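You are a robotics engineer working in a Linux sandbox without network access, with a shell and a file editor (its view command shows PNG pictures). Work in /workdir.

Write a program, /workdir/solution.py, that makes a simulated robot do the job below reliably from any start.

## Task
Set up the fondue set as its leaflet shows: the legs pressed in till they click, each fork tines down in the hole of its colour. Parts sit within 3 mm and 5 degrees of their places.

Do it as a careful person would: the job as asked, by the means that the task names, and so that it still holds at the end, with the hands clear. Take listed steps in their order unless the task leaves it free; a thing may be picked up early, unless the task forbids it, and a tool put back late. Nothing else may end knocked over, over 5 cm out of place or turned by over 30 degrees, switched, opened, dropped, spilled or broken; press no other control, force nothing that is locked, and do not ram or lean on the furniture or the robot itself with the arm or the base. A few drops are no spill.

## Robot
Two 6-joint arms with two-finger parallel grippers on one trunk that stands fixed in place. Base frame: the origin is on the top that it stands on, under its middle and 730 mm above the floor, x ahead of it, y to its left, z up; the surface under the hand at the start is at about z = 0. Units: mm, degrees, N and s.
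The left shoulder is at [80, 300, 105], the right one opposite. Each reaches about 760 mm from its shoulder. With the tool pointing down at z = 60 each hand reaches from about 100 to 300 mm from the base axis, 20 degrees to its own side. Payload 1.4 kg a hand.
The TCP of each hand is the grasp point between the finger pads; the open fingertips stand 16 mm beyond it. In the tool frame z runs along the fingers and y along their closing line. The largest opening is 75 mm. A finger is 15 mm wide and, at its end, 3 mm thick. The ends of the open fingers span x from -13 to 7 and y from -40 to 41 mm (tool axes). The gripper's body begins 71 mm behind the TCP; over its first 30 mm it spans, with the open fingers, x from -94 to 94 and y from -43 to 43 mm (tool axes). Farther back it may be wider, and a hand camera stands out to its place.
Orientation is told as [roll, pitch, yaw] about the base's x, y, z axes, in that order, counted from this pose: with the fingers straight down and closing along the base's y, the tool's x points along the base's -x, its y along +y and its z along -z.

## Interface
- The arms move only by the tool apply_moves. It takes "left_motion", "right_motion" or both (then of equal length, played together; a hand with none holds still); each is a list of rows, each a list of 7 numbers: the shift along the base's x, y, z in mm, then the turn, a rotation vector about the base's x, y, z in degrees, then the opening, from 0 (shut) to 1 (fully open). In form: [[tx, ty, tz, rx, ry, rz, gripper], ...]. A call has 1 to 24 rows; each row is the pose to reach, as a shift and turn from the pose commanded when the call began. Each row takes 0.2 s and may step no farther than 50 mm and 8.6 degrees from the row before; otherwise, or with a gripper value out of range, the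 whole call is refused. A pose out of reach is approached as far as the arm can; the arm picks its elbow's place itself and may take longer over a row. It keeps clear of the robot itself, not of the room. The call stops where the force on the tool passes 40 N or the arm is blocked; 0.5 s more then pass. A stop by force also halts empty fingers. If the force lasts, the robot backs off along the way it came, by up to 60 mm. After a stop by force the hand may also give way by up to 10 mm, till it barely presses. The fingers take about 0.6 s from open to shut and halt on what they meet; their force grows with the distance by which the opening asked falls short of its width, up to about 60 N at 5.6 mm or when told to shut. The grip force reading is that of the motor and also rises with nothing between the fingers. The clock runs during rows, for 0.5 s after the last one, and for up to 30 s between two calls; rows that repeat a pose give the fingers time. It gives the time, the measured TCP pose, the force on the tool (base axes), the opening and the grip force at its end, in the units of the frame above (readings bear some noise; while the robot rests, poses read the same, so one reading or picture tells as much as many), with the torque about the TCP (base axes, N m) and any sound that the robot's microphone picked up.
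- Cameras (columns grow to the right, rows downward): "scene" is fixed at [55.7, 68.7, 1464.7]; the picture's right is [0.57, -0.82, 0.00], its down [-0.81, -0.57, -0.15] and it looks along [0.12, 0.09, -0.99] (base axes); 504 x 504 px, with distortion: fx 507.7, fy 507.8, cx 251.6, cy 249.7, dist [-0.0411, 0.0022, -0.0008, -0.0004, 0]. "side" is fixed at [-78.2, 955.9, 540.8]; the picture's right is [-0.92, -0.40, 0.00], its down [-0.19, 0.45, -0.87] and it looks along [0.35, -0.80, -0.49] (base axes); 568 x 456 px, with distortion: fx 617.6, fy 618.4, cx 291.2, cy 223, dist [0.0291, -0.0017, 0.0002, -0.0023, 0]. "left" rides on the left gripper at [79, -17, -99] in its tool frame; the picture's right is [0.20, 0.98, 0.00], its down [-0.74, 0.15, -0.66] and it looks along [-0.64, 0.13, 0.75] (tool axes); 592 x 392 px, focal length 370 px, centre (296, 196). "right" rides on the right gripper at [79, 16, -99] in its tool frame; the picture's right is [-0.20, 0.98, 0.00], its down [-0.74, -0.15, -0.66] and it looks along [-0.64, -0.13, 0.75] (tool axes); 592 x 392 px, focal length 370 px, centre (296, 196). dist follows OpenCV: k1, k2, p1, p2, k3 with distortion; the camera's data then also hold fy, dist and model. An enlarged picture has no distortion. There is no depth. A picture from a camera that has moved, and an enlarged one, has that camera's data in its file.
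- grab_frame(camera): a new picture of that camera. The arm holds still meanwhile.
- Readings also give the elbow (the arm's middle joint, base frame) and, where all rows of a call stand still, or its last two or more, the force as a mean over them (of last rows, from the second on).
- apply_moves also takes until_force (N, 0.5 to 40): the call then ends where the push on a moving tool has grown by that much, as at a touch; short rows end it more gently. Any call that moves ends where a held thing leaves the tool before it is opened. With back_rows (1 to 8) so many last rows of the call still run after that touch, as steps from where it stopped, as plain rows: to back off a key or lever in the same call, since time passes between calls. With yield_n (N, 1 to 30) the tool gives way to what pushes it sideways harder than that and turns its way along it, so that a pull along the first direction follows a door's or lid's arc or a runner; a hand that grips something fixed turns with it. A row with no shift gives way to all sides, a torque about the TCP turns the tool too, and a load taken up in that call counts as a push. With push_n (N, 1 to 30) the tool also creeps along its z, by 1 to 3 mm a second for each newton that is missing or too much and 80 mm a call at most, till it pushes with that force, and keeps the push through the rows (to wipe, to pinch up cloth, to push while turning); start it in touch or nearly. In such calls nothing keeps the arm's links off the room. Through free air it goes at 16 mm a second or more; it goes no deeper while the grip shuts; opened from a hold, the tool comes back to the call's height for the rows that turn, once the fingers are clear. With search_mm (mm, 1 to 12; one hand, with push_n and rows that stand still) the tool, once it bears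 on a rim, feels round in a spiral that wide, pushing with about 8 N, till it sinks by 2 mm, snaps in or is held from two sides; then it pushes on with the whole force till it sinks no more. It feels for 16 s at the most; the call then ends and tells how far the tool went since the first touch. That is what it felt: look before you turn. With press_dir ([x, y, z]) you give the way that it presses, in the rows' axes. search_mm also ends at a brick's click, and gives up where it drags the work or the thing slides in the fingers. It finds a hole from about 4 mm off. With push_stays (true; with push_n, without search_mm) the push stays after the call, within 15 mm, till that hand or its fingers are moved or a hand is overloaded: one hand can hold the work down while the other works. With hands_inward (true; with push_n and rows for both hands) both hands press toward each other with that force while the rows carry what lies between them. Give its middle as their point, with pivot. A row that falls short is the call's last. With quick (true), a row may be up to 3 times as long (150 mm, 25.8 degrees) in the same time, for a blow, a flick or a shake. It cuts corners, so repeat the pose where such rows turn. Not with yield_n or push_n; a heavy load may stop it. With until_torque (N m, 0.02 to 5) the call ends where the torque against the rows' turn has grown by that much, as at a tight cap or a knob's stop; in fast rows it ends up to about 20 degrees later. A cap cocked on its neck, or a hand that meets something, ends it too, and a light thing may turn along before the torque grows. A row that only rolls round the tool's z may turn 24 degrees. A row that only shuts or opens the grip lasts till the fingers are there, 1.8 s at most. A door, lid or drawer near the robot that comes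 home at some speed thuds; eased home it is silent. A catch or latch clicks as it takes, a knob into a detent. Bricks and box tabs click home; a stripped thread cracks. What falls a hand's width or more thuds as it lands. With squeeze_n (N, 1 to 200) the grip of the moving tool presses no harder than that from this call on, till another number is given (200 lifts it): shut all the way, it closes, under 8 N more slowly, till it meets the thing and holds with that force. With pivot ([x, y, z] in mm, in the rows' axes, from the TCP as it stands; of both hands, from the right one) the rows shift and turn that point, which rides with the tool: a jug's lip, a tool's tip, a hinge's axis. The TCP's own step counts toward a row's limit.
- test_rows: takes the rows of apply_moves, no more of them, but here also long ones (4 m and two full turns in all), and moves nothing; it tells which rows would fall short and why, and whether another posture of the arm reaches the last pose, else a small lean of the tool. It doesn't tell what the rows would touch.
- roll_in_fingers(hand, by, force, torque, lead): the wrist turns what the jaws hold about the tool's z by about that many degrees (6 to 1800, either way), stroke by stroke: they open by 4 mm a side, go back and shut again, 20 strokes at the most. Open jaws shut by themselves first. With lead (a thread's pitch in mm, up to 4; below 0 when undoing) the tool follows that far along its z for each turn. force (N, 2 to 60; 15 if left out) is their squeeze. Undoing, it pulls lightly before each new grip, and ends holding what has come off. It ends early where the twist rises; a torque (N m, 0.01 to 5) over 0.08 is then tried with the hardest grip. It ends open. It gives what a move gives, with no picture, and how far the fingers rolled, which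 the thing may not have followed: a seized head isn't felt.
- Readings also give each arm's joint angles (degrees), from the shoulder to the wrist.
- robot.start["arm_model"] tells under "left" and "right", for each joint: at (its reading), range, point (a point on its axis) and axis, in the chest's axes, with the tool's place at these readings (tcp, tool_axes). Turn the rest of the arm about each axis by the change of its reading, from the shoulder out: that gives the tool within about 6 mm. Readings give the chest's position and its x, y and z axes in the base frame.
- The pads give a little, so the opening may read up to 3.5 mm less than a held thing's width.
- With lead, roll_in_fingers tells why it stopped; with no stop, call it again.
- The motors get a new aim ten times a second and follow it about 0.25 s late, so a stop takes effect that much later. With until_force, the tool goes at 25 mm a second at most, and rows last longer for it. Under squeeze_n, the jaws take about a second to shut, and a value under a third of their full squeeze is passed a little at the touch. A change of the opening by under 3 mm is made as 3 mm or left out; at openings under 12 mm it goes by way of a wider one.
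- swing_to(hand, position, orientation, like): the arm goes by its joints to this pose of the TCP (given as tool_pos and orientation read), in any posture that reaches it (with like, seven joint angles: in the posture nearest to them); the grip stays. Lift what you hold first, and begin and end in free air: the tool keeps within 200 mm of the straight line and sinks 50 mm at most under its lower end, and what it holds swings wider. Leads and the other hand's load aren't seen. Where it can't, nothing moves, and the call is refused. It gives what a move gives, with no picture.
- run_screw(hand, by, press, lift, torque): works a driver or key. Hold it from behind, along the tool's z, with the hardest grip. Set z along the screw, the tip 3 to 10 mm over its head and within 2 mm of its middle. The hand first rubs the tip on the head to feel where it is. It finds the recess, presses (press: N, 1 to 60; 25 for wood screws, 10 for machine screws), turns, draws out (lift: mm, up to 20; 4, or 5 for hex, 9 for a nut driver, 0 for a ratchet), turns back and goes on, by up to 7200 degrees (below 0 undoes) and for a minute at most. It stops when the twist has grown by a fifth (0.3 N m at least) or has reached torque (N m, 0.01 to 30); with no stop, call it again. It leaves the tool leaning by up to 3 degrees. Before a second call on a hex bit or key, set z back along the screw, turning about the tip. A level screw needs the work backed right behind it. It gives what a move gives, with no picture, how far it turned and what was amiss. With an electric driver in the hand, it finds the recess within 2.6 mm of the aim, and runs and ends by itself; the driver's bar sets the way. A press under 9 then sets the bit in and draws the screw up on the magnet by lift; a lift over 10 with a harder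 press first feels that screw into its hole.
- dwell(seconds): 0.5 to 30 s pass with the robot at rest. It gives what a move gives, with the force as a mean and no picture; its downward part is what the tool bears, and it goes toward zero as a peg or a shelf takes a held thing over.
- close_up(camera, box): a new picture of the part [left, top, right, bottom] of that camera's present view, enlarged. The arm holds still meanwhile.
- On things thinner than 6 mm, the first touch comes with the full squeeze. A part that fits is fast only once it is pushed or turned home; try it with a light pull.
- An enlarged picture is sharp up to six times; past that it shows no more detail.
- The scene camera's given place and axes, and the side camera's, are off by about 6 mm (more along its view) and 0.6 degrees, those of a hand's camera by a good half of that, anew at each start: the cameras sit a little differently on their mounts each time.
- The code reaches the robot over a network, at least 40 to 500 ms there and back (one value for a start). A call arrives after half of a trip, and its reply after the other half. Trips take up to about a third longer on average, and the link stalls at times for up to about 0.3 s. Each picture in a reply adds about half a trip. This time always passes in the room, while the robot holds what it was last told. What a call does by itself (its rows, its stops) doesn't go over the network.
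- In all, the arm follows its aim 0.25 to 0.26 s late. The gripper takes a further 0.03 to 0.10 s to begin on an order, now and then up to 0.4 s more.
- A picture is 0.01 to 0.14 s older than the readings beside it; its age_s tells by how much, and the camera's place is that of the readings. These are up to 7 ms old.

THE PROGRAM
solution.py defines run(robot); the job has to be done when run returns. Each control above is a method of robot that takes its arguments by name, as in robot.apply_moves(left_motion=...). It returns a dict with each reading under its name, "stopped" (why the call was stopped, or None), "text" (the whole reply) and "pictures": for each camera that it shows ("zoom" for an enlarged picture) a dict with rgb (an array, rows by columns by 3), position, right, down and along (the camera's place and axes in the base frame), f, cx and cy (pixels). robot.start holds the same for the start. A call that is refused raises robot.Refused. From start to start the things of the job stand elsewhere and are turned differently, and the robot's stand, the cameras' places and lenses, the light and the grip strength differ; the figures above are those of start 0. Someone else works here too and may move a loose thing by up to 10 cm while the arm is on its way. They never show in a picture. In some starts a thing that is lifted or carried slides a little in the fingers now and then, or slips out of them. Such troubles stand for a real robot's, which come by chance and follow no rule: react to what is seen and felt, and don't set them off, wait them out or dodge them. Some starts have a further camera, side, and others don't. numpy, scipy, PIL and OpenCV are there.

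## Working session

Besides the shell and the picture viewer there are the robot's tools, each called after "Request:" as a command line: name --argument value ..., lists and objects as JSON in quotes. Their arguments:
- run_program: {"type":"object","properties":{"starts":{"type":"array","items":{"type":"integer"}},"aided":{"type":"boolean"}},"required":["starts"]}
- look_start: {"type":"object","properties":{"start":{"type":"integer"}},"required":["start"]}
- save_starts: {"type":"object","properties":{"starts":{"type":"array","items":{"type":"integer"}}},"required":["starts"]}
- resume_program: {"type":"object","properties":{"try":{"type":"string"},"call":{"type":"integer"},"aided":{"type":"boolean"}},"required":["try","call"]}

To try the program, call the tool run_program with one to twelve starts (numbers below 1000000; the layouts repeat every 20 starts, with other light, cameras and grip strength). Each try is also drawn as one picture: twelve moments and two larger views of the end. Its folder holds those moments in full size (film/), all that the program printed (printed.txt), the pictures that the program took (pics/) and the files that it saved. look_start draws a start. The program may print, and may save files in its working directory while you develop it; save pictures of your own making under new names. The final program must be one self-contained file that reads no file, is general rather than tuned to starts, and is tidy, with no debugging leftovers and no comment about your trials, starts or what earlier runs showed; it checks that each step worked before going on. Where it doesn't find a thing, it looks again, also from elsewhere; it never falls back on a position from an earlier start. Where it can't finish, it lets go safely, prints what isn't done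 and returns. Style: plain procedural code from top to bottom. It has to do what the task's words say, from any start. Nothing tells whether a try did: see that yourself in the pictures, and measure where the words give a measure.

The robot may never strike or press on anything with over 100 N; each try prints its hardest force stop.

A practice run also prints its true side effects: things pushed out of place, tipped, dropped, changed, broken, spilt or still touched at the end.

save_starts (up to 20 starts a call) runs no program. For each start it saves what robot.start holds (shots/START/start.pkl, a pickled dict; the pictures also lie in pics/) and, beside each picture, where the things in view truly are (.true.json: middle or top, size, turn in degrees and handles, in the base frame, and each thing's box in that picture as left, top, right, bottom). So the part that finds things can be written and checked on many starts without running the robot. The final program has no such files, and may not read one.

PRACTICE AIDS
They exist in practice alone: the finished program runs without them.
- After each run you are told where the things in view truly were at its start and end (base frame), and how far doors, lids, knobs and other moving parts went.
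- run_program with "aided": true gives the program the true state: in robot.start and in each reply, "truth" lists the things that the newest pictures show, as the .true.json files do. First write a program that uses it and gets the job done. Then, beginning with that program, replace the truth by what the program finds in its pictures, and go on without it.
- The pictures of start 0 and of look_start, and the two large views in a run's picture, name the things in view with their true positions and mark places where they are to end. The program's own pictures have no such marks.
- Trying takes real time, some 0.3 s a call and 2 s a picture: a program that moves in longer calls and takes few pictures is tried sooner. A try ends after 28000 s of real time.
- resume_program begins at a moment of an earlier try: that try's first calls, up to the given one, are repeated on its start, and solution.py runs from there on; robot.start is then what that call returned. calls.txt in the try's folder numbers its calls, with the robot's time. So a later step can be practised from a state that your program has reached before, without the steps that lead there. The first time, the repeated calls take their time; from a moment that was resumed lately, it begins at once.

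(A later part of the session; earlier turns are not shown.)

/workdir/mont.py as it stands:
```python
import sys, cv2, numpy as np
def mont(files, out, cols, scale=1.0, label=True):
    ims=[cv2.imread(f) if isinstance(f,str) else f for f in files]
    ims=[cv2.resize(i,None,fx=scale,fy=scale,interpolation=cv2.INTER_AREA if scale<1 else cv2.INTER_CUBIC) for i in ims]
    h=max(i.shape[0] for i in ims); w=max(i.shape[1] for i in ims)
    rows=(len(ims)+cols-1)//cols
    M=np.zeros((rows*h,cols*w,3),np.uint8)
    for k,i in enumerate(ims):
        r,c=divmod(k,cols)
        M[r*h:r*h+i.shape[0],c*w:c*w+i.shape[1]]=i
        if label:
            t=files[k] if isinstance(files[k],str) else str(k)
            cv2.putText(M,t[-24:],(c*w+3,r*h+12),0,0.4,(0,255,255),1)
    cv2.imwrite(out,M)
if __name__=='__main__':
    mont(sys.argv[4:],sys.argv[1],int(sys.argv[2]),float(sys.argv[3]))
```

View /workdir/v/a.png

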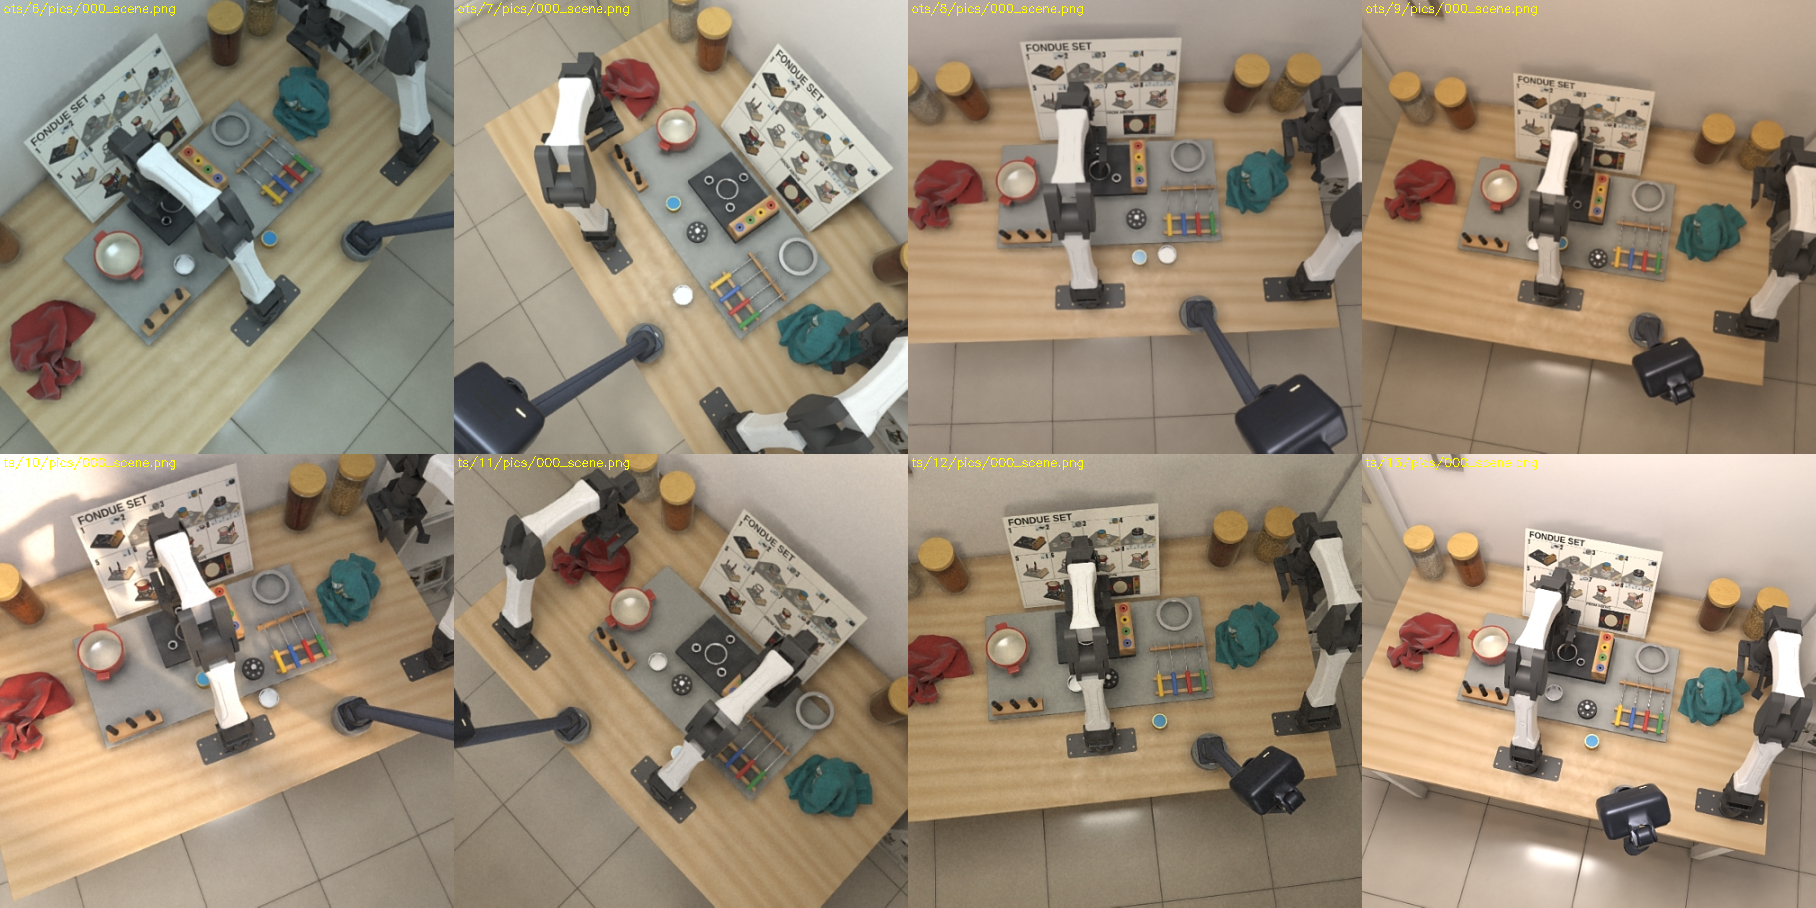

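View /workdir/v/b.png

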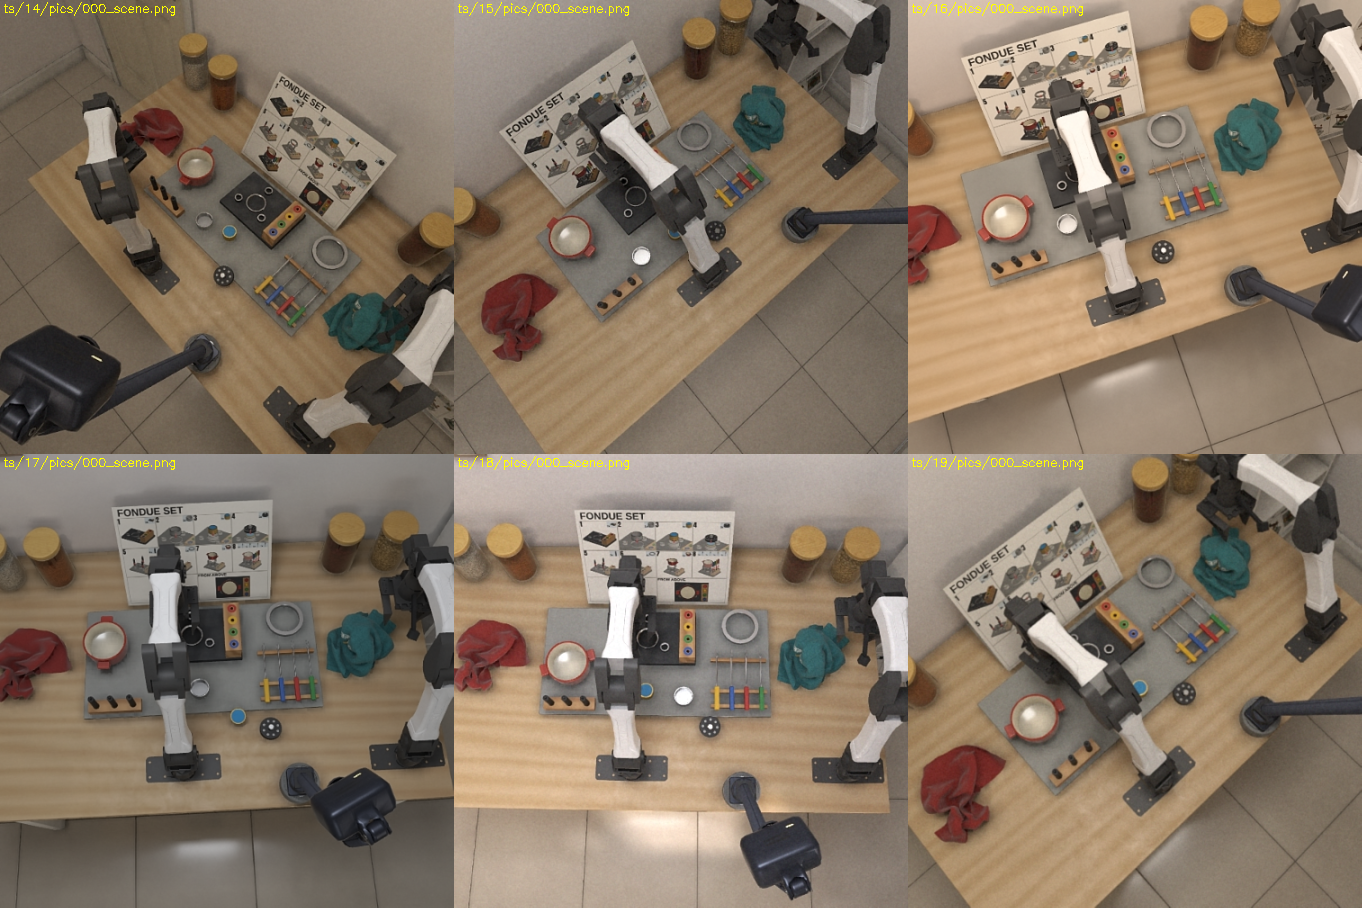

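```bash
cd /workdir; python3 - <<'E'
import pickle,json
for s in range(20):
    d=pickle.load(open(f'shots/{s}/start.pkl','rb'))
    print(s,d['left_tool_pos'],d['left_orientation'],d['right_tool_pos'],d['right_orientation'],d['chest position'],list(d['pictures']), d['arm_model']['left']['point'][0], d['pictures']['scene']['rgb'].shape, d['pictures']['left']['rgb'].shape,d['pictures']['left']['f'],d['pictures']['right']['f'], 'dist' in d['pictures']['left'])
for s in (14,15,17,18,19):
    for t in json.load(open(f'shots/{s}/pics/000_scene.true.json'))['things']:
        if t['name'] in ('burner lid','fuel tin','burner cup'): print(s,t)
E
cat > solution.py <<'E'
import numpy as np, cv2, pickle
def save(name, pic):
    cv2.imwrite(name + '.png', pic['rgb'][:, :, ::-1])
def run(robot):
    r = robot.start
    print(r['text'])
    pic = r['pictures']['scene']
    def proj(pic, p):
        d = np.array(p) - pic['position']
        z = d @ pic['along']
        return pic['cx'] + pic['f'] * (d @ pic['right']) / z, pic['cy'] + pic['f'] * (d @ pic['down']) / z
    def zoom(cam, pic, p, h, name):
        u, v = proj(pic, p)
        r = robot.close_up(camera=cam, box=[int(u - h), int(v - h), int(u + h), int(v + h)])
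        print(name, r['text'])
        z = r['pictures']['zoom']
        print({k: (v.shape if k == 'rgb' else v) for k, v in z.items()})
        save(name, z)
    zoom('scene', pic, [645, 140, 133], 80, 'leaf_all')
    for i, y in enumerate([250, 140, 30]):
        for j, (x, z) in enumerate([(690, 200), (600, 70)]):
            zoom('scene', pic, [x, y, z], 40, 'leaf_%d%d' % (i, j))
    zoom('scene', pic, [434, 190, 30], 50, 'base')
    zoom('scene', pic, [311, -50, 30], 45, 'forks')
    zoom('scene', pic, [475, -55, 16], 30, 'ring')
    zoom('scene', pic, [280, 210, 30], 45, 'small')
E
```

```text
0 [398.7, 297.6, 130.8] [-0.2, -0.2, 0.0] [398.4, -298.2, 130.8] [0.1, -0.2, -0.2] [-0.0, -0.1, 105.0] ['scene', 'right', 'left', 'side'] [60.0, 300.0, -40.9] (504, 504, 3) (392, 592, 3) 369.6 369.6 False
1 [398.5, 297.5, 127.1] [-0.2, -0.2, 0.1] [400.0, -298.1, 130.2] [0.2, -0.4, 0.0] [0.0, 0.1, 104.9] ['scene', 'right', 'left', 'side'] [60.0, 300.0, -40.9] (504, 504, 3) (392, 592, 3) 369.6 369.6 False
2 [399.4, 298.2, 120.6] [-0.1, -0.3, 0.2] [398.9, -297.9, 130.9] [0.2, -0.2, -0.1] [-0.0, 0.0, 105.0] ['scene', 'right', 'left', 'side'] [60.0, 300.0, -40.9] (504, 504, 3) (392, 592, 3) 369.6 369.6 False
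3 [398.5, 298.0, 128.3] [-0.2, -0.1, 0.1] [399.0, -298.0, 130.7] [0.2, -0.2, -0.1] [0.0, -0.1, 105.1] ['scene', 'right', 'left', 'side'] [60.0, 300.0, -40.9] (504, 504, 3) (392, 592, 3) 369.6 369.6 False
4 [397.3, 297.7, 132.1] [-0.2, 0.2, 0.1] [399.2, -298.2, 130.4] [0.1, -0.4, -0.2] [0.0, -0.0, 104.9] ['scene', 'right', 'left', 'side'] [60.0, 300.0, -40.9] (504, 504, 3) (392, 592, 3) 369.6 369.6 False
5 [398.0, 298.1, 134.1] [-0.2, 0.0, 0.1] [398.4, -297.9, 131.0] [0.1, -0.1, -0.1] [-0.1, -0.2, 105.1] ['scene', 'right', 'left', 'side'] [60.0, 300.0, -40.9] (504, 504, 3) (392, 592, 3) 369.6 369.6 False
6 [398.6, 297.9, 124.6] [-0.2, -0.2, 0.1] [399.4, -298.3, 130.1] [0.1, -0.4, -0.2] [-0.1, -0.1, 105.1] ['scene', 'right', 'left', 'side'] [60.0, 300.0, -40.9] (504, 504, 3) (392, 592, 3) 369.6 369.6 False
7 [184.4, 529.6, 131.9] [0.5, 0.1, 0.2] [398.5, -297.5, 130.5] [0.2, -0.1, -0.1] [0.0, 0.0, 105.0] ['scene', 'right', 'left', 'side'] [60.0, 300.0, -40.9] (504, 504, 3) (392, 592, 3) 369.6 369.6 False
8 [399.8, 297.4, 114.6] [-0.2, -0.4, 0.1] [398.5, -297.8, 131.0] [0.2, -0.1, -0.1] [0.1, -0.1, 105.1] ['scene', 'right', 'left', 'side'] [60.0, 300.0, -40.9] (504, 504, 3) (392, 592, 3) 369.6 369.6 False
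9 [398.0, 297.9, 135.4] [-0.1, 0.0, 0.1] [397.3, -298.1, 131.0] [0.2, 0.1, -0.1] [0.1, -0.1, 104.9] ['scene', 'right', 'left', 'side'] [60.0, 300.0, -40.9] (504, 504, 3) (392, 592, 3) 369.6 369.6 False
10 [399.5, 297.8, 116.6] [-0.2, -0.4, 0.1] [396.9, -297.7, 130.8] [0.2, 0.2, -0.1] [-0.1, -0.1, 105.1] ['scene', 'right', 'left', 'side'] [60.0, 300.0, -40.9] (504, 504, 3) (392, 592, 3) 369.6 369.6 False
11 [398.9, 297.7, 123.4] [-0.2, -0.2, 0.1] [399.7, -297.8, 130.9] [0.2, -0.5, -0.1] [0.2, 0.0, 105.0] ['scene', 'right', 'left', 'side'] [60.0, 300.0, -40.9] (504, 504, 3) (392, 592, 3) 369.6 369.6 False
12 [399.9, 297.7, 114.3] [-0.2, -0.4, 0.1] [399.5, -298.0, 130.4] [0.1, -0.4, -0.2] [-0.1, 0.1, 104.7] ['scene', 'right', 'left', 'side'] [60.0, 300.0, -40.9] (504, 504, 3) (392, 592, 3) 369.6 369.6 False
13 [396.7, 297.9, 131.6] [-0.2, 0.2, 0.2] [398.5, -297.6, 130.8] [0.2, -0.1, -0.2] [0.0, -0.3, 105.2] ['scene', 'right', 'left', 'side'] [60.0, 300.0, -40.9] (504, 504, 3) (392, 592, 3) 369.6 369.6 False
14 [162.0, 538.6, 138.0] [0.6, 0.3, 0.3] [397.4, -297.5, 129.8] [0.3, 0.5, 0.0] [-0.2, -0.1, 104.8] ['scene', 'right', 'left', 'side'] [60.0, 300.0, -40.9] (504, 504, 3) (392, 592, 3) 369.6 369.6 False
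15 [398.1, 297.8, 134.1] [-0.2, 0.0, 0.1] [399.2, -298.0, 130.5] [0.1, -0.3, -0.2] [-0.0, -0.0, 105.0] ['scene', 'right', 'left', 'side'] [60.0, 300.0, -40.9] (504, 504, 3) (392, 592, 3) 369.6 369.6 False
16 [398.0, 297.6, 131.0] [-0.1, 0.1, 0.1] [399.6, -298.1, 130.8] [0.2, -0.3, -0.1] [-0.0, 0.0, 105.0] ['scene', 'right', 'left', 'side'] [60.0, 300.0, -40.9] (504, 504, 3) (392, 592, 3) 369.6 369.6 False
17 [398.6, 297.8, 128.1] [-0.2, -0.2, 0.1] [397.6, -297.8, 130.8] [0.1, 0.1, -0.1] [-0.0, 0.1, 105.1] ['scene', 'right', 'left', 'side'] [60.0, 300.0, -40.9] (504, 504, 3) (392, 592, 3) 369.6 369.6 False
18 [399.4, 297.7, 117.9] [-0.2, -0.3, 0.1] [397.4, -297.8, 131.5] [0.2, 0.2, -0.1] [-0.1, 0.1, 105.0] ['scene', 'right', 'left', 'side'] [60.0, 300.0, -40.9] (504, 504, 3) (392, 592, 3) 369.6 369.6 False
19 [399.5, 297.5, 115.3] [-0.3, -0.4, 0.0] [399.1, -298.1, 130.8] [0.2, -0.3, -0.2] [-0.1, -0.1, 105.0] ['scene', 'right', 'left', 'side'] [60.0, 300.0, -40.9] (504, 504, 3) (392, 592, 3) 369.6 369.6 False
14 {'name': 'burner cup', 'centre': [270.0, 285.0, 24.0], 'size': [52.0, 52.0, 28.0], 'yaw': -90.0, 'tilt': 0, 'foot_top_z': [10.0, 38.0], 'box': [217, 235, 236, 256]}
14 {'name': 'fuel tin', 'centre': [298.0, 201.0, 25.0], 'size': [43.0, 43.0, 30.0], 'yaw': -153.0, 'tilt': 0, 'foot_top_z': [10.0, 40.0], 'box': [247, 250, 263, 268]}
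14 {'name': 'burner lid', 'centre': [192.0, 117.0, 22.0], 'size': [60.0, 60.0, 30.0], 'yaw': -98.0, 'tilt': 14, 'foot_top_z': [-1.0, 44.0], 'box': [237, 295, 260, 318]}
15 {'name': 'burner cup', 'centre': [228.0, 415.0, 24.0], 'size': [52.0, 52.0, 28.0], 'yaw': 135.0, 'tilt': 0, 'foot_top_z': [10.0, 38.0], 'box': [198, 274, 219, 296]}
15 {'name': 'fuel tin', 'centre': [220.0, 295.0, 25.0], 'size': [43.0, 43.0, 30.0], 'yaw': -90.0, 'tilt': 0, 'foot_top_z': [10.0, 40.0], 'box': [237, 255, 252, 267]}
15 {'name': 'burner lid', 'centre': [147.0, 200.0, 23.0], 'size': [60.0, 60.0, 30.0], 'yaw': 59.0, 'tilt': 16, 'foot_top_z': [-3.0, 49.0], 'box': [279, 246, 302, 268]}
17 {'name': 'burner cup', 'centre': [271.0, 248.0, 24.0], 'size': [52.0, 52.0, 28.0], 'yaw': 93.0, 'tilt': 0, 'foot_top_z': [10.0, 38.0], 'box': [211, 250, 233, 273]}
17 {'name': 'fuel tin', 'centre': [190.0, 148.0, 20.0], 'size': [43.0, 43.0, 30.0], 'yaw': -95.0, 'tilt': 18, 'foot_top_z': [-1.0, 42.0], 'box': [256, 282, 274, 300]}
17 {'name': 'burner lid', 'centre': [153.0, 61.0, 15.0], 'size': [60.0, 60.0, 30.0], 'yaw': 152.0, 'tilt': 0, 'foot_top_z': [0.0, 30.0], 'box': [289, 292, 313, 318]}
18 {'name': 'burner cup', 'centre': [259.0, 159.0, 24.0], 'size': [52.0, 52.0, 28.0], 'yaw': 61.0, 'tilt': 0, 'foot_top_z': [10.0, 38.0], 'box': [245, 259, 266, 281]}
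18 {'name': 'fuel tin', 'centre': [273.0, 265.0, 25.0], 'size': [43.0, 43.0, 30.0], 'yaw': -96.0, 'tilt': 0, 'foot_top_z': [10.0, 40.0], 'box': [208, 254, 222, 273]}
18 {'name': 'burner lid', 'centre': [175.0, 84.0, 20.0], 'size': [60.0, 60.0, 30.0], 'yaw': -4.0, 'tilt': 10, 'foot_top_z': [0.0, 40.0], 'box': [272, 291, 296, 315]}
19 {'name': 'burner cup', 'centre': [270.0, 285.0, 24.0], 'size': [52.0, 52.0, 28.0], 'yaw': -90.0, 'tilt': 0, 'foot_top_z': [10.0, 38.0]}
19 {'name': 'fuel tin', 'centre': [266.0, 178.0, 25.0], 'size': [43.0, 43.0, 30.0], 'yaw': 85.0, 'tilt': 0, 'foot_top_z': [10.0, 40.0], 'box': [249, 251, 266, 271]}
19 {'name': 'burner lid', 'centre': [179.0, 97.0, 20.0], 'size': [60.0, 60.0, 30.0], 'yaw': 16.0, 'tilt': 10, 'foot_top_z': [-1.0, 41.0], 'box': [294, 254, 320, 279]}
```

Request:
run_program --starts '[7]' --aided true

```text
start 7: the program ran to its end; ended at 2 s after 11 calls; force stops 0; side effects: none; picture: runs/002_start7/film.png
truly, at the start (base frame, mm): burner cup middle [152.0, 44.0, 14.0], turned -6.0 degrees; fuel tin middle [278.0, 268.0, 25.0], turned -120.0 degrees; burner lid middle [287.0, 164.0, 25.0], turned 60.0 degrees; pot ring middle [475.0, -55.0, 16.0], turned -90.0 degrees; fondue pot middle [416.0, 447.0, 41.0], turned -157.0 degrees; fondue fork middle [311.0, -69.0, 27.0], turned -90.0 degrees; fondue fork middle [311.0, 15.0, 27.0], turned -90.0 degrees; fondue fork middle [311.0, -111.0, 27.0], turned -90.0 degrees; fondue fork middle [311.0, -27.0, 27.0], turned -90.0 degrees; stand leg middle [235.0, 480.0, 60.0], turned -90.0 degrees; stand leg middle [235.0, 430.0, 60.0], turned -90.0 degrees; stand leg middle [235.0, 380.0, 60.0], turned -90.0 degrees; teal t-shirt middle [388.0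, -261.0, 32.0], its own corners (two of the hem, then the upper outer ends) [[309.0, -265.0, 1.0], [381.0, -257.0, 1.0], [437.0, -359.0, 1.0], [333.0, -184.0, 1.0]], the middle of its top edge [472.0, -283.0, 5.0], 20% lying open; red napkin middle [365.0, 698.0, 17.0], its own corners [[344.0, 802.0, 1.0], [272.0, 685.0, 5.0], [356.0, 554.0, 26.0], [467.0, 754.0, 1.0]], 35% lying open; lid middle [665.0, -230.0, 167.0], turned -90.0 degrees; lid middle [665.0, -380.0, 167.0], turned -90.0 degrees
truly, at the end (base frame, mm): burner cup middle [152.0, 44.0, 14.0], turned -6.0 degrees; fuel tin middle [278.0, 268.0, 25.0], turned -120.0 degrees; burner lid middle [287.0, 164.0, 25.0], turned 60.0 degrees; pot ring middle [475.0, -55.0, 16.0], turned -90.0 degrees; fondue pot middle [416.0, 447.0, 41.0], turned -157.0 degrees; fondue fork middle [311.0, -69.0, 27.0], turned -90.0 degrees; fondue fork middle [311.0, 15.0, 27.0], turned -90.0 degrees; fondue fork middle [311.0, -111.0, 27.0], turned -90.0 degrees; fondue fork middle [311.0, -27.0, 27.0], turned -90.0 degrees; stand leg middle [235.0, 480.0, 60.0], turned -90.0 degrees; stand leg middle [235.0, 430.0, 60.0], turned -90.0 degrees; stand leg middle [235.0, 380.0, 60.0], turned -90.0 degrees; teal t-shirt middle [388.0, -261.0, 32.0], its own corners (two of the hem, then the upper outer ends) [[309.0, -265.0, 1.0], [381.0, -257.0, 1.0], [437.0, -359.0, 1.0], [333.0, -184.0, 1.0]], the middle of its top edge [472.0, -283.0, 5.0], 20% lying open; red napkin middle [365.0, 698.0, 17.0], its own corners [[344.0, 802.0, 1.0], [272.0, 685.0, 5.0], [356.0, 554.0, 26.0], [467.0, 754.0, 1.0]], 35% lying open; lid middle [665.0, -230.0, 167.0], turned -90.0 degrees; lid middle [665.0, -380.0, 167.0], turned -90.0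 degrees
: (504, 504, 3)}
leaf_10 6.11 times; it has an f, cx and cy of its own
{'position': array([  92.9,  -30.3, 1076.9]), 'right': array([ 0.8157, -0.5784,  0.    ]), 'down': array([-0.558 , -0.787 , -0.2633]), 'along': array([ 0.1523,  0.2148, -0.9647]), 'f': 2628.1, 'cx': -806.6, 'cy': 898.2, 'age_s': 0.073, 'rgb': (504, 504, 3)}
leaf_11 6.20 times; it has an f, cx and cy of its own
{'position': array([  92.9,  -30.3, 1076.9]), 'right': array([ 0.8157, -0.5784,  0.    ]), 'down': array([-0.558 , -0.787 , -0.2633]), 'along': array([ 0.1523,  0.2148, -0.9647]), 'f': 2668.8, 'cx': -524.4, 'cy': 630.7, 'age_s': 0.042, 'rgb': (504, 504, 3)}
leaf_20 6.07 times; it has an f, cx and cy of its own
{'position': array([  92.9,  -30.3, 1076.9]), 'right': array([ 0.8157, -0.5784,  0.    ]), 'down': array([-0.558 , -0.787 , -0.2633]), 'along': array([ 0.1523,  0.2148, -0.9647]), 'f': 2612.1, 'cx': -1004.5, 'cy': 674.1, 'age_s': 0.078, 'rgb': (504, 504, 3)}
leaf_21 6.18 times; it has an f, cx and cy of its own
{'position': array([  92.9,  -30.3, 1076.9]), 'right': array([ 0.8157, -0.5784,  0.    ]), 'down': array([-0.558 , -0.787 , -0.2633]), 'along': array([ 0.1523,  0.2148, -0.9647]), 'f': 2660.5, 'cx': -703.4, 'cy': 418.0, 'age_s': 0.048, 'rgb': (504, 504, 3)}
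base 5.02 times; it has an f, cx and cy of its own
{'position': array([  92.9,  -30.3, 1076.9]), 'right': array([ 0.8157, -0.5784,  0.    ]), 'down': array([-0.558 , -0.787 , -0.2633]), 'along': array([ 0.1523,  0.2148, -0.9647]), 'f': 2158.2, 'cx': -42.2, 'cy': 426.5, 'age_s': 0.094, 'rgb': (504, 504, 3)}
forks 5.54 times; it has an f, cx and cy of its own
{'position': array([  92.9,  -30.3, 1076.9]), 'right': array([ 0.8157, -0.5784,  0.    ]), 'down': array([-0.558 , -0.787 , -0.2633]), 'along': array([ 0.1523,  0.2148, -0.9647]), 'f': 2385.4, 'cx': -185.4, 'cy': -134.8, 'age_s': 0.064, 'rgb': (504, 504, 3)}
ring 8.27 times; it has an f, cx and cy of its own
{'position': array([  92.9,  -30.3, 1076.9]), 'right': array([ 0.8157, -0.5784,  0.    ]), 'down': array([-0.558 , -0.787 , -0.2633]), 'along': array([ 0.1523,  0.2148, -0.9647]), 'f': 3558.4, 'cx': -824.1, 'cy': -25.8, 'age_s': 0.1, 'rgb': (504, 504, 3)}
small 5.60 times; it has an f, cx and cy of its own
{'position': array([  92.9,  -30.3, 1076.9]), 'right': array([ 0.8157, -0.5784,  0.    ]), 'down': array([-0.558 , -0.787 , -0.2633]), 'along': array([ 0.1523,  0.2148, -0.9647]), 'f': 2407.6, 'cx': 227.3, 'cy': 294.9, 'age_s': 0.07, 'rgb': (504, 504, 3)}
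```

```bash
cd /workdir; ls -R runs | head -80; R=runs/002_start7; python3 mont.py v/a.png 3 1.2 $R/leaf_{00,10,20,01,11,21}.png; python3 mont.py v/b.png 3 1.2 $R/{leaf_all,base,forks,ring,small}.png
```

```text
runs:
002_start7

runs/002_start7:
base.png
calls.txt
film
film.png
forks.png
leaf_00.png
leaf_01.png
leaf_10.png
leaf_11.png
leaf_20.png
leaf_21.png
leaf_all.png
pics
printed.txt
ring.png
small.png
solution.py

runs/002_start7/film:
00_0s.png
01_0s.png
02_0s.png
03_0s.png
04_0s.png
05_0s.png
06_2s.png
07_2s.png
08_2s.png
09_2s.png
10_2s.png
11_2s.png

runs/002_start7/pics:
000_left.json
000_left.png
000_right.json
000_right.png
000_scene.json
000_scene.png
000_side.json
000_side.png
001_zoom.json
001_zoom.png
002_zoom.json
002_zoom.png
003_zoom.json
003_zoom.png
004_zoom.json
004_zoom.png
005_zoom.json
005_zoom.png
006_zoom.json
006_zoom.png
007_zoom.json
007_zoom.png
008_zoom.json
008_zoom.png
009_zoom.json
009_zoom.png
010_zoom.json
010_zoom.png
011_zoom.json
011_zoom.png
```

View /workdir/v/a.png

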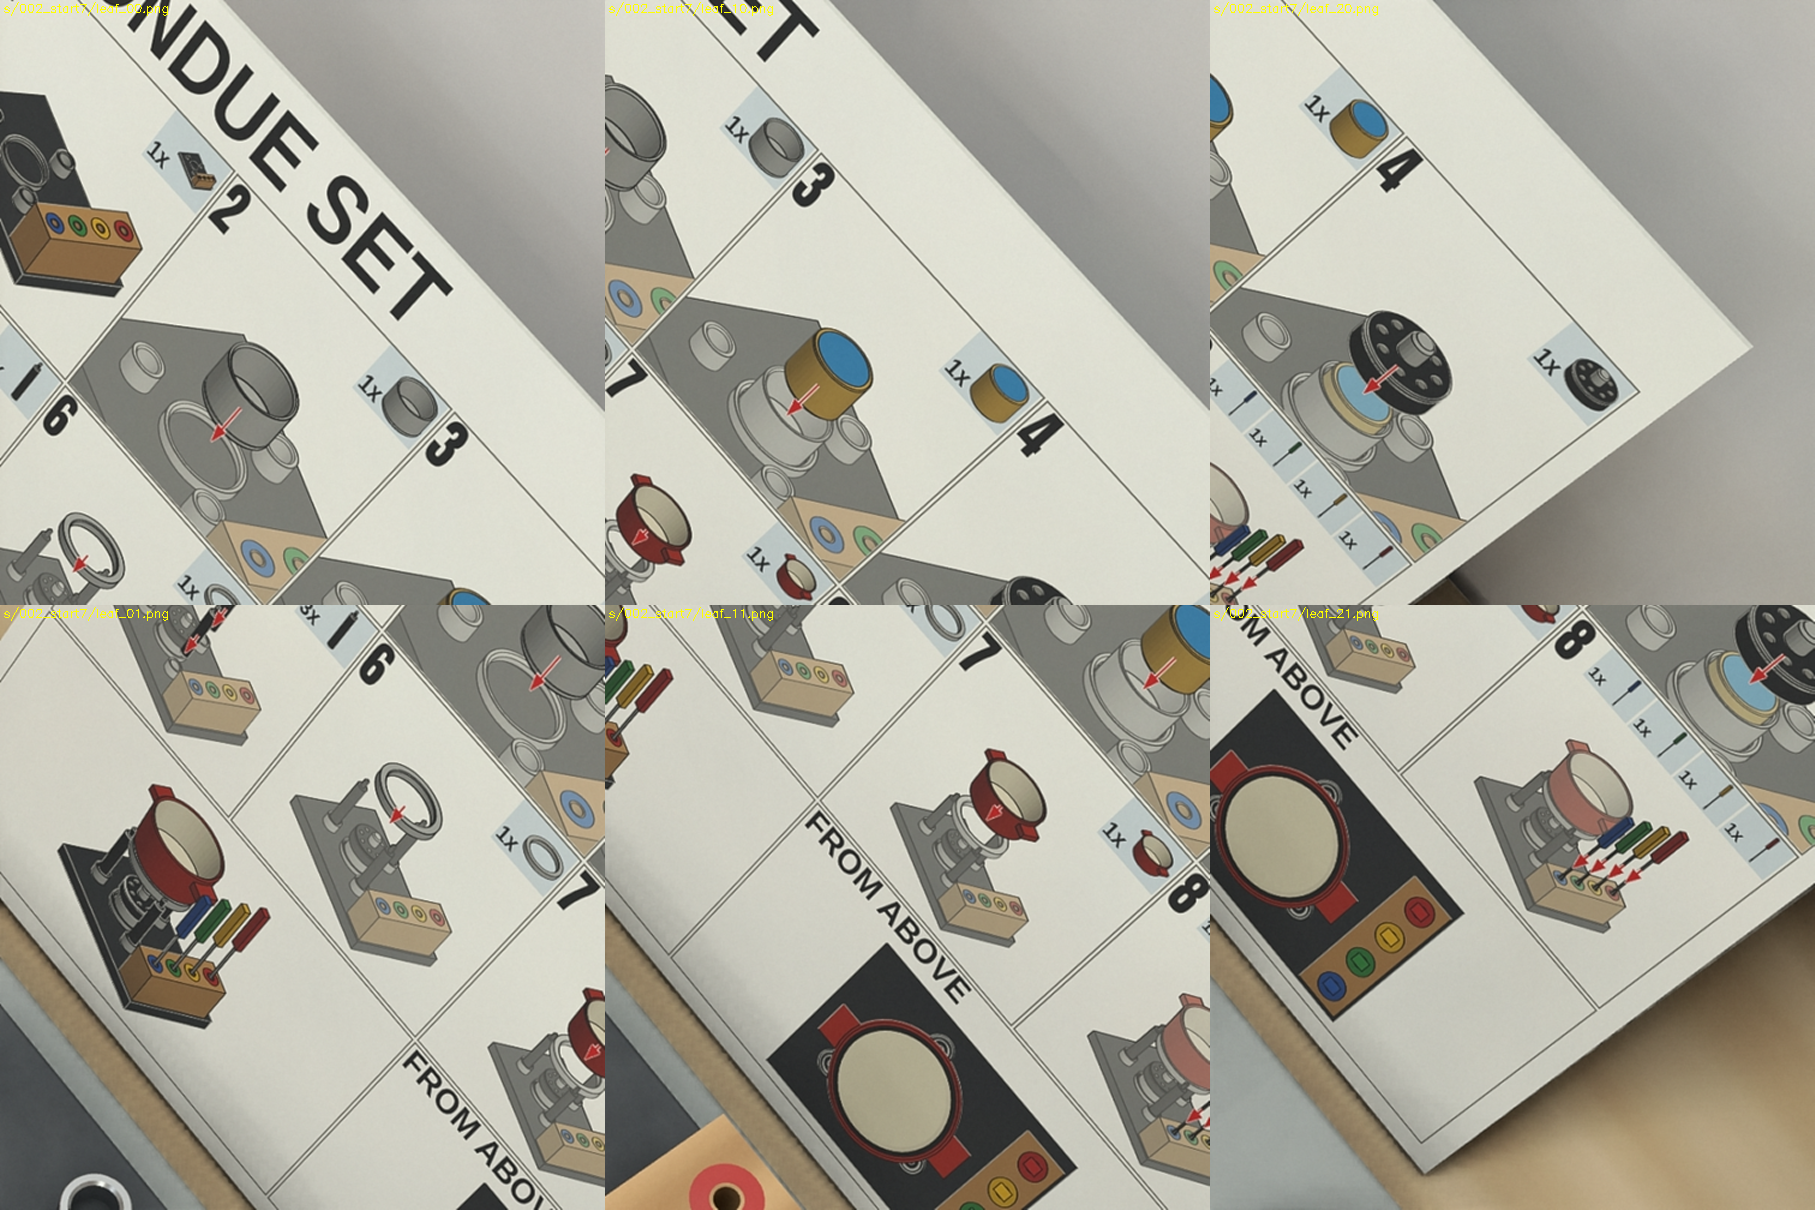

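View /workdir/v/b.png

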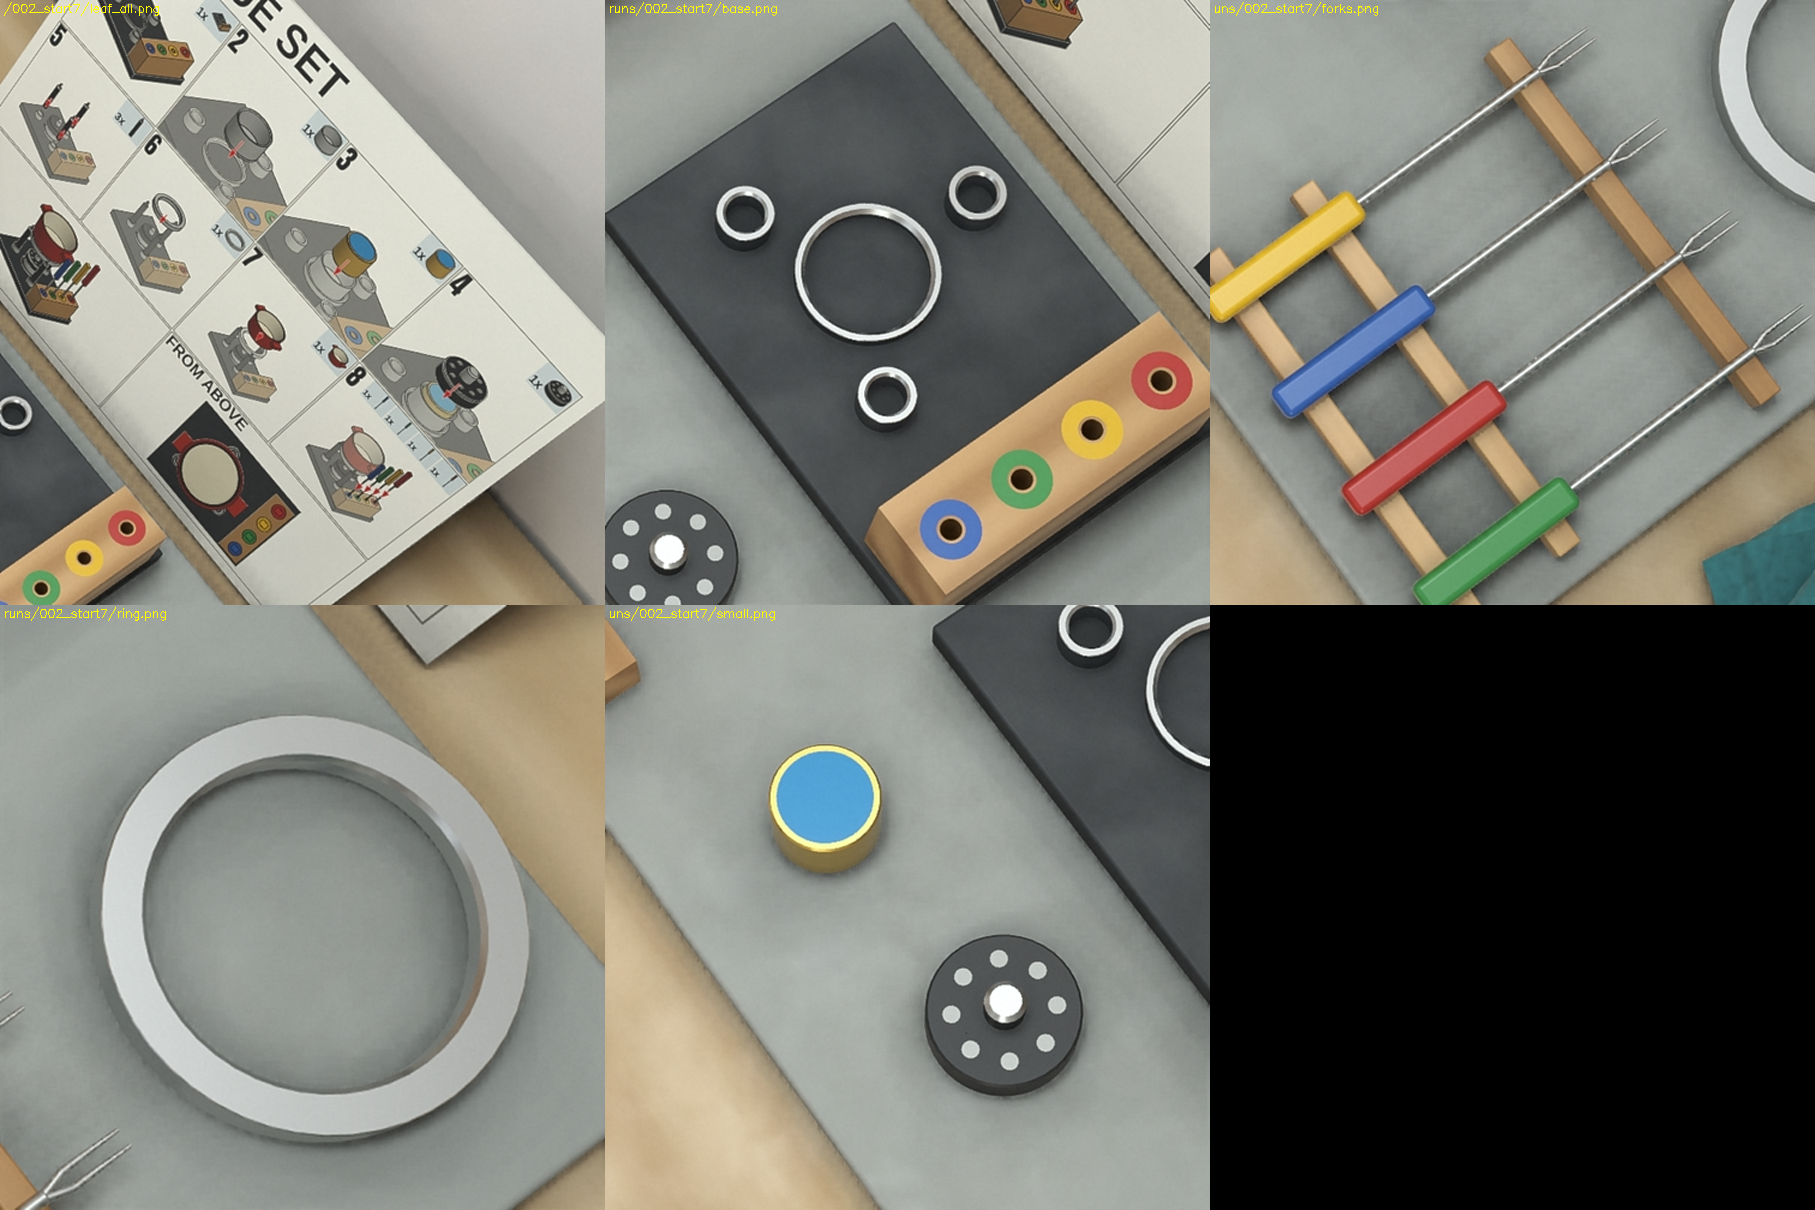

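```bash
cd /workdir; cat runs/002_start7/calls.txt | head -5; cat runs/002_start7/pics/001_zoom.json; echo; cat > kin.py <<'E'
import numpy as np, pickle
from scipy.spatial.transform import Rotation as Rot
np.set_printoptions(precision=2,suppress=True,linewidth=160)
R0=np.diag([-1.,1,-1])
def rv(v): return Rot.from_rotvec(np.radians(v)).as_matrix()
def ori2R(o): return Rot.from_euler('xyz',o,degrees=True).as_matrix()@R0
def R2ori(R): return Rot.from_matrix(R@R0.T).as_euler('xyz',degrees=True)
def T(R,p):
    M=np.eye(4);M[:3,:3]=R;M[:3,3]=p;return M
class Arm:
    def __init__(s,start,side):
        m=start['arm_model'][side]; idx=[0,1,3,4,5,6]
        s.at=np.array(m['at'])[idx]; s.rng=np.array(m['range'])[idx]
        s.pt=np.array(m['point'])[idx]+[0,0,105]; s.ax=np.array(m['axis'])[idx]; s.ax/=np.linalg.norm(s.ax,axis=1)[:,None]
        s.T0=T(Rot.from_matrix(np.array(m['tool_axes']).T).as_matrix(),np.array(m['tcp'])+[0,0,105])
    def fk(s,q,full=False):
        M=np.eye(4);P=[];A=[]
        for i in range(6):
            P.append(M[:3,:3]@s.pt[i]+M[:3,3]);A.append(M[:3,:3]@s.ax[i])
            R=rv(s.ax[i]*(q[i]-s.at[i]))
            M=M@T(R,s.pt[i]-R@s.pt[i])
        M=M@s.T0
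        return (M,np.array(P),np.array(A)) if full else M
    def ik(s,Tt,q0=None,it=40):
        q=np.array(s.at if q0 is None else q0,float)
        for k in range(it):
            M,P,A=s.fk(q,True)
            e=np.r_[Tt[:3,3]-M[:3,3],200*Rot.from_matrix(Tt[:3,:3]@M[:3,:3].T).as_rotvec()]
            if np.linalg.norm(e)<0.05:break
            J=np.r_[np.cross(A,M[:3,3]-P).T,200*A.T]
            d=np.degrees(np.linalg.solve(J.T@J+20*np.eye(6),J.T@e))
            q+=d*min(1,25/np.abs(d).max())
        return q,np.linalg.norm(e),np.minimum(q-s.rng[:,0],s.rng[:,1]-q).min()
E
python3 - <<'E'
from kin import *
s0=pickle.load(open('shots/0/start.pkl','rb'))
a=Arm(s0,'left')
for n in (7,14,8):
    s=pickle.load(open(f'shots/{n}/start.pkl','rb'))
    q=np.array(s['left_joint angles'])[[0,1,3,4,5,6]]
    M=a.fk(q);print(q,M[:3,3],s['left_tool_pos'],R2ori(M[:3,:3]),s['left_orientation'])
print('max z with tool down, and joints')
for r in (100,150,200,250,300,350,400,450,500):
    o=[]
    for z in (15,60,100,140,180,220,260):
        q,e,m=a.ik(T(R0,[60+r,300,z]))
        o.append('%4.0f%s'%(m,'!' if e>1 else ' '))
    print(r,' '.join(o), a.ik(T(R0,[60+r,300,30]))[0])
E
```

```text
1 0.1 s close_up
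2 0.3 s close_up
3 0.5 s close_up
4 0.7 s close_up
5 0.8 s close_up
{"position": [92.9, -30.3, 1076.9], "right": [0.8157, -0.5784, 0.0], "down": [-0.558, -0.787, -0.2633], "along": [0.1523, 0.2148, -0.9647], "f": 1322.8, "cx": -204.5, "cy": 507.0, "age_s": 0.077}
[-53.5   2.5 100.5  76.7  90.4 -53.3] [184.56 529.6  131.94] [184.4, 529.6, 131.9] [0.47 0.15 0.2 ] [0.5, 0.1, 0.2]
[-58.2   1.4 100.3  78.   90.5 -58. ] [162.18 538.37 137.93] [162.0, 538.6, 138.0] [0.51 0.27 0.2 ] [0.6, 0.3, 0.3]
[ 0.3 24.7 76.8 78.2 89.8  0.4] [399.6  297.34 114.32] [399.8, 297.4, 114.6] [-0.2  -0.29  0.1 ] [-0.2, -0.4, 0.1]
max z with tool down, and joints
100   26    20    11     2    -6   -15   -23  [  0.01 -26.56 146.62  59.93  90.     0.01]
150   34    25    16     7    -2   -11   -20  [  0.01 -13.37 138.4   54.96  90.     0.01]
200   39    27    18     9    -0    -9   -20  [  0.    -1.77 128.53  53.23  90.     0.01]
250   38    27    18     9    -0   -10   -22  [  0.     8.85 117.18  53.97  90.     0.01]
300   34    25    16     7    -3   -14   -30  [  0.    19.07 104.2   56.72  90.     0.  ]
350   30    20    12     2    -9   -29   -30! [ 0.   29.53 89.03 61.43 90.    0.  ]
400   22    13     3    -9   -20!  -23!  -26! [-0.   41.21 70.15 68.64 90.    0.  ]
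450   10    -4   -10!  -14!  -17!  -20!  -23! [-0.   57.55 40.84 81.6  90.    0.  ]
500    4!   -4!   -7!  -11!  -14!  -17!  -20! [-0.   66.02 26.85 86.73 90.    0.  ]
```

Request:
look_start --start 7

```text
clock: 0.0
left_tool_pos: [184.4, 529.6, 131.9]
left_orientation: [0.5, 0.1, 0.2]
left_contact_force: [-0.8, -0.5, 0.3]
left_moment: [0.04, 0.03, -0.01]
left_width: 75.0
left_grasp_force: 0.0
left_joint angles: [-53.5, 2.5, 0.0, 100.5, 76.7, 90.4, -53.3]
left_elbow: [79.0, 325.0, 369.0]
right_tool_pos: [398.5, -297.5, 130.5]
right_orientation: [0.2, -0.1, -0.1]
right_contact_force: [-0.7, 1.2, 0.4]
right_moment: [0.04, 0.01, 0.0]
right_width: 75.0
right_grasp_force: 0.1
right_joint angles: [0.2, 24.8, 0.0, 72.9, 82.1, 89.8, 0.3]
right_elbow: [191.0, -299.0, 345.1]
chest position: [0.0, 0.0, 105.0]
chest axes: [[1.0, 0.0, 0.0], [0.0, 1.0, 0.0], [0.0, 0.0, 1.0]]
pictures: runs/003_start7/pics/000_scene.png, runs/003_start7/pics/000_right.png, runs/003_start7/pics/000_left.png, runs/003_start7/pics/000_side.png
```

```bash
cd /workdir; R=runs/003_start7/pics; python3 mont.py v/a.png 2 1.5 $R/000_{scene,side,left}.png shots/14/pics/000_left.png
```

```text
(no output)
```

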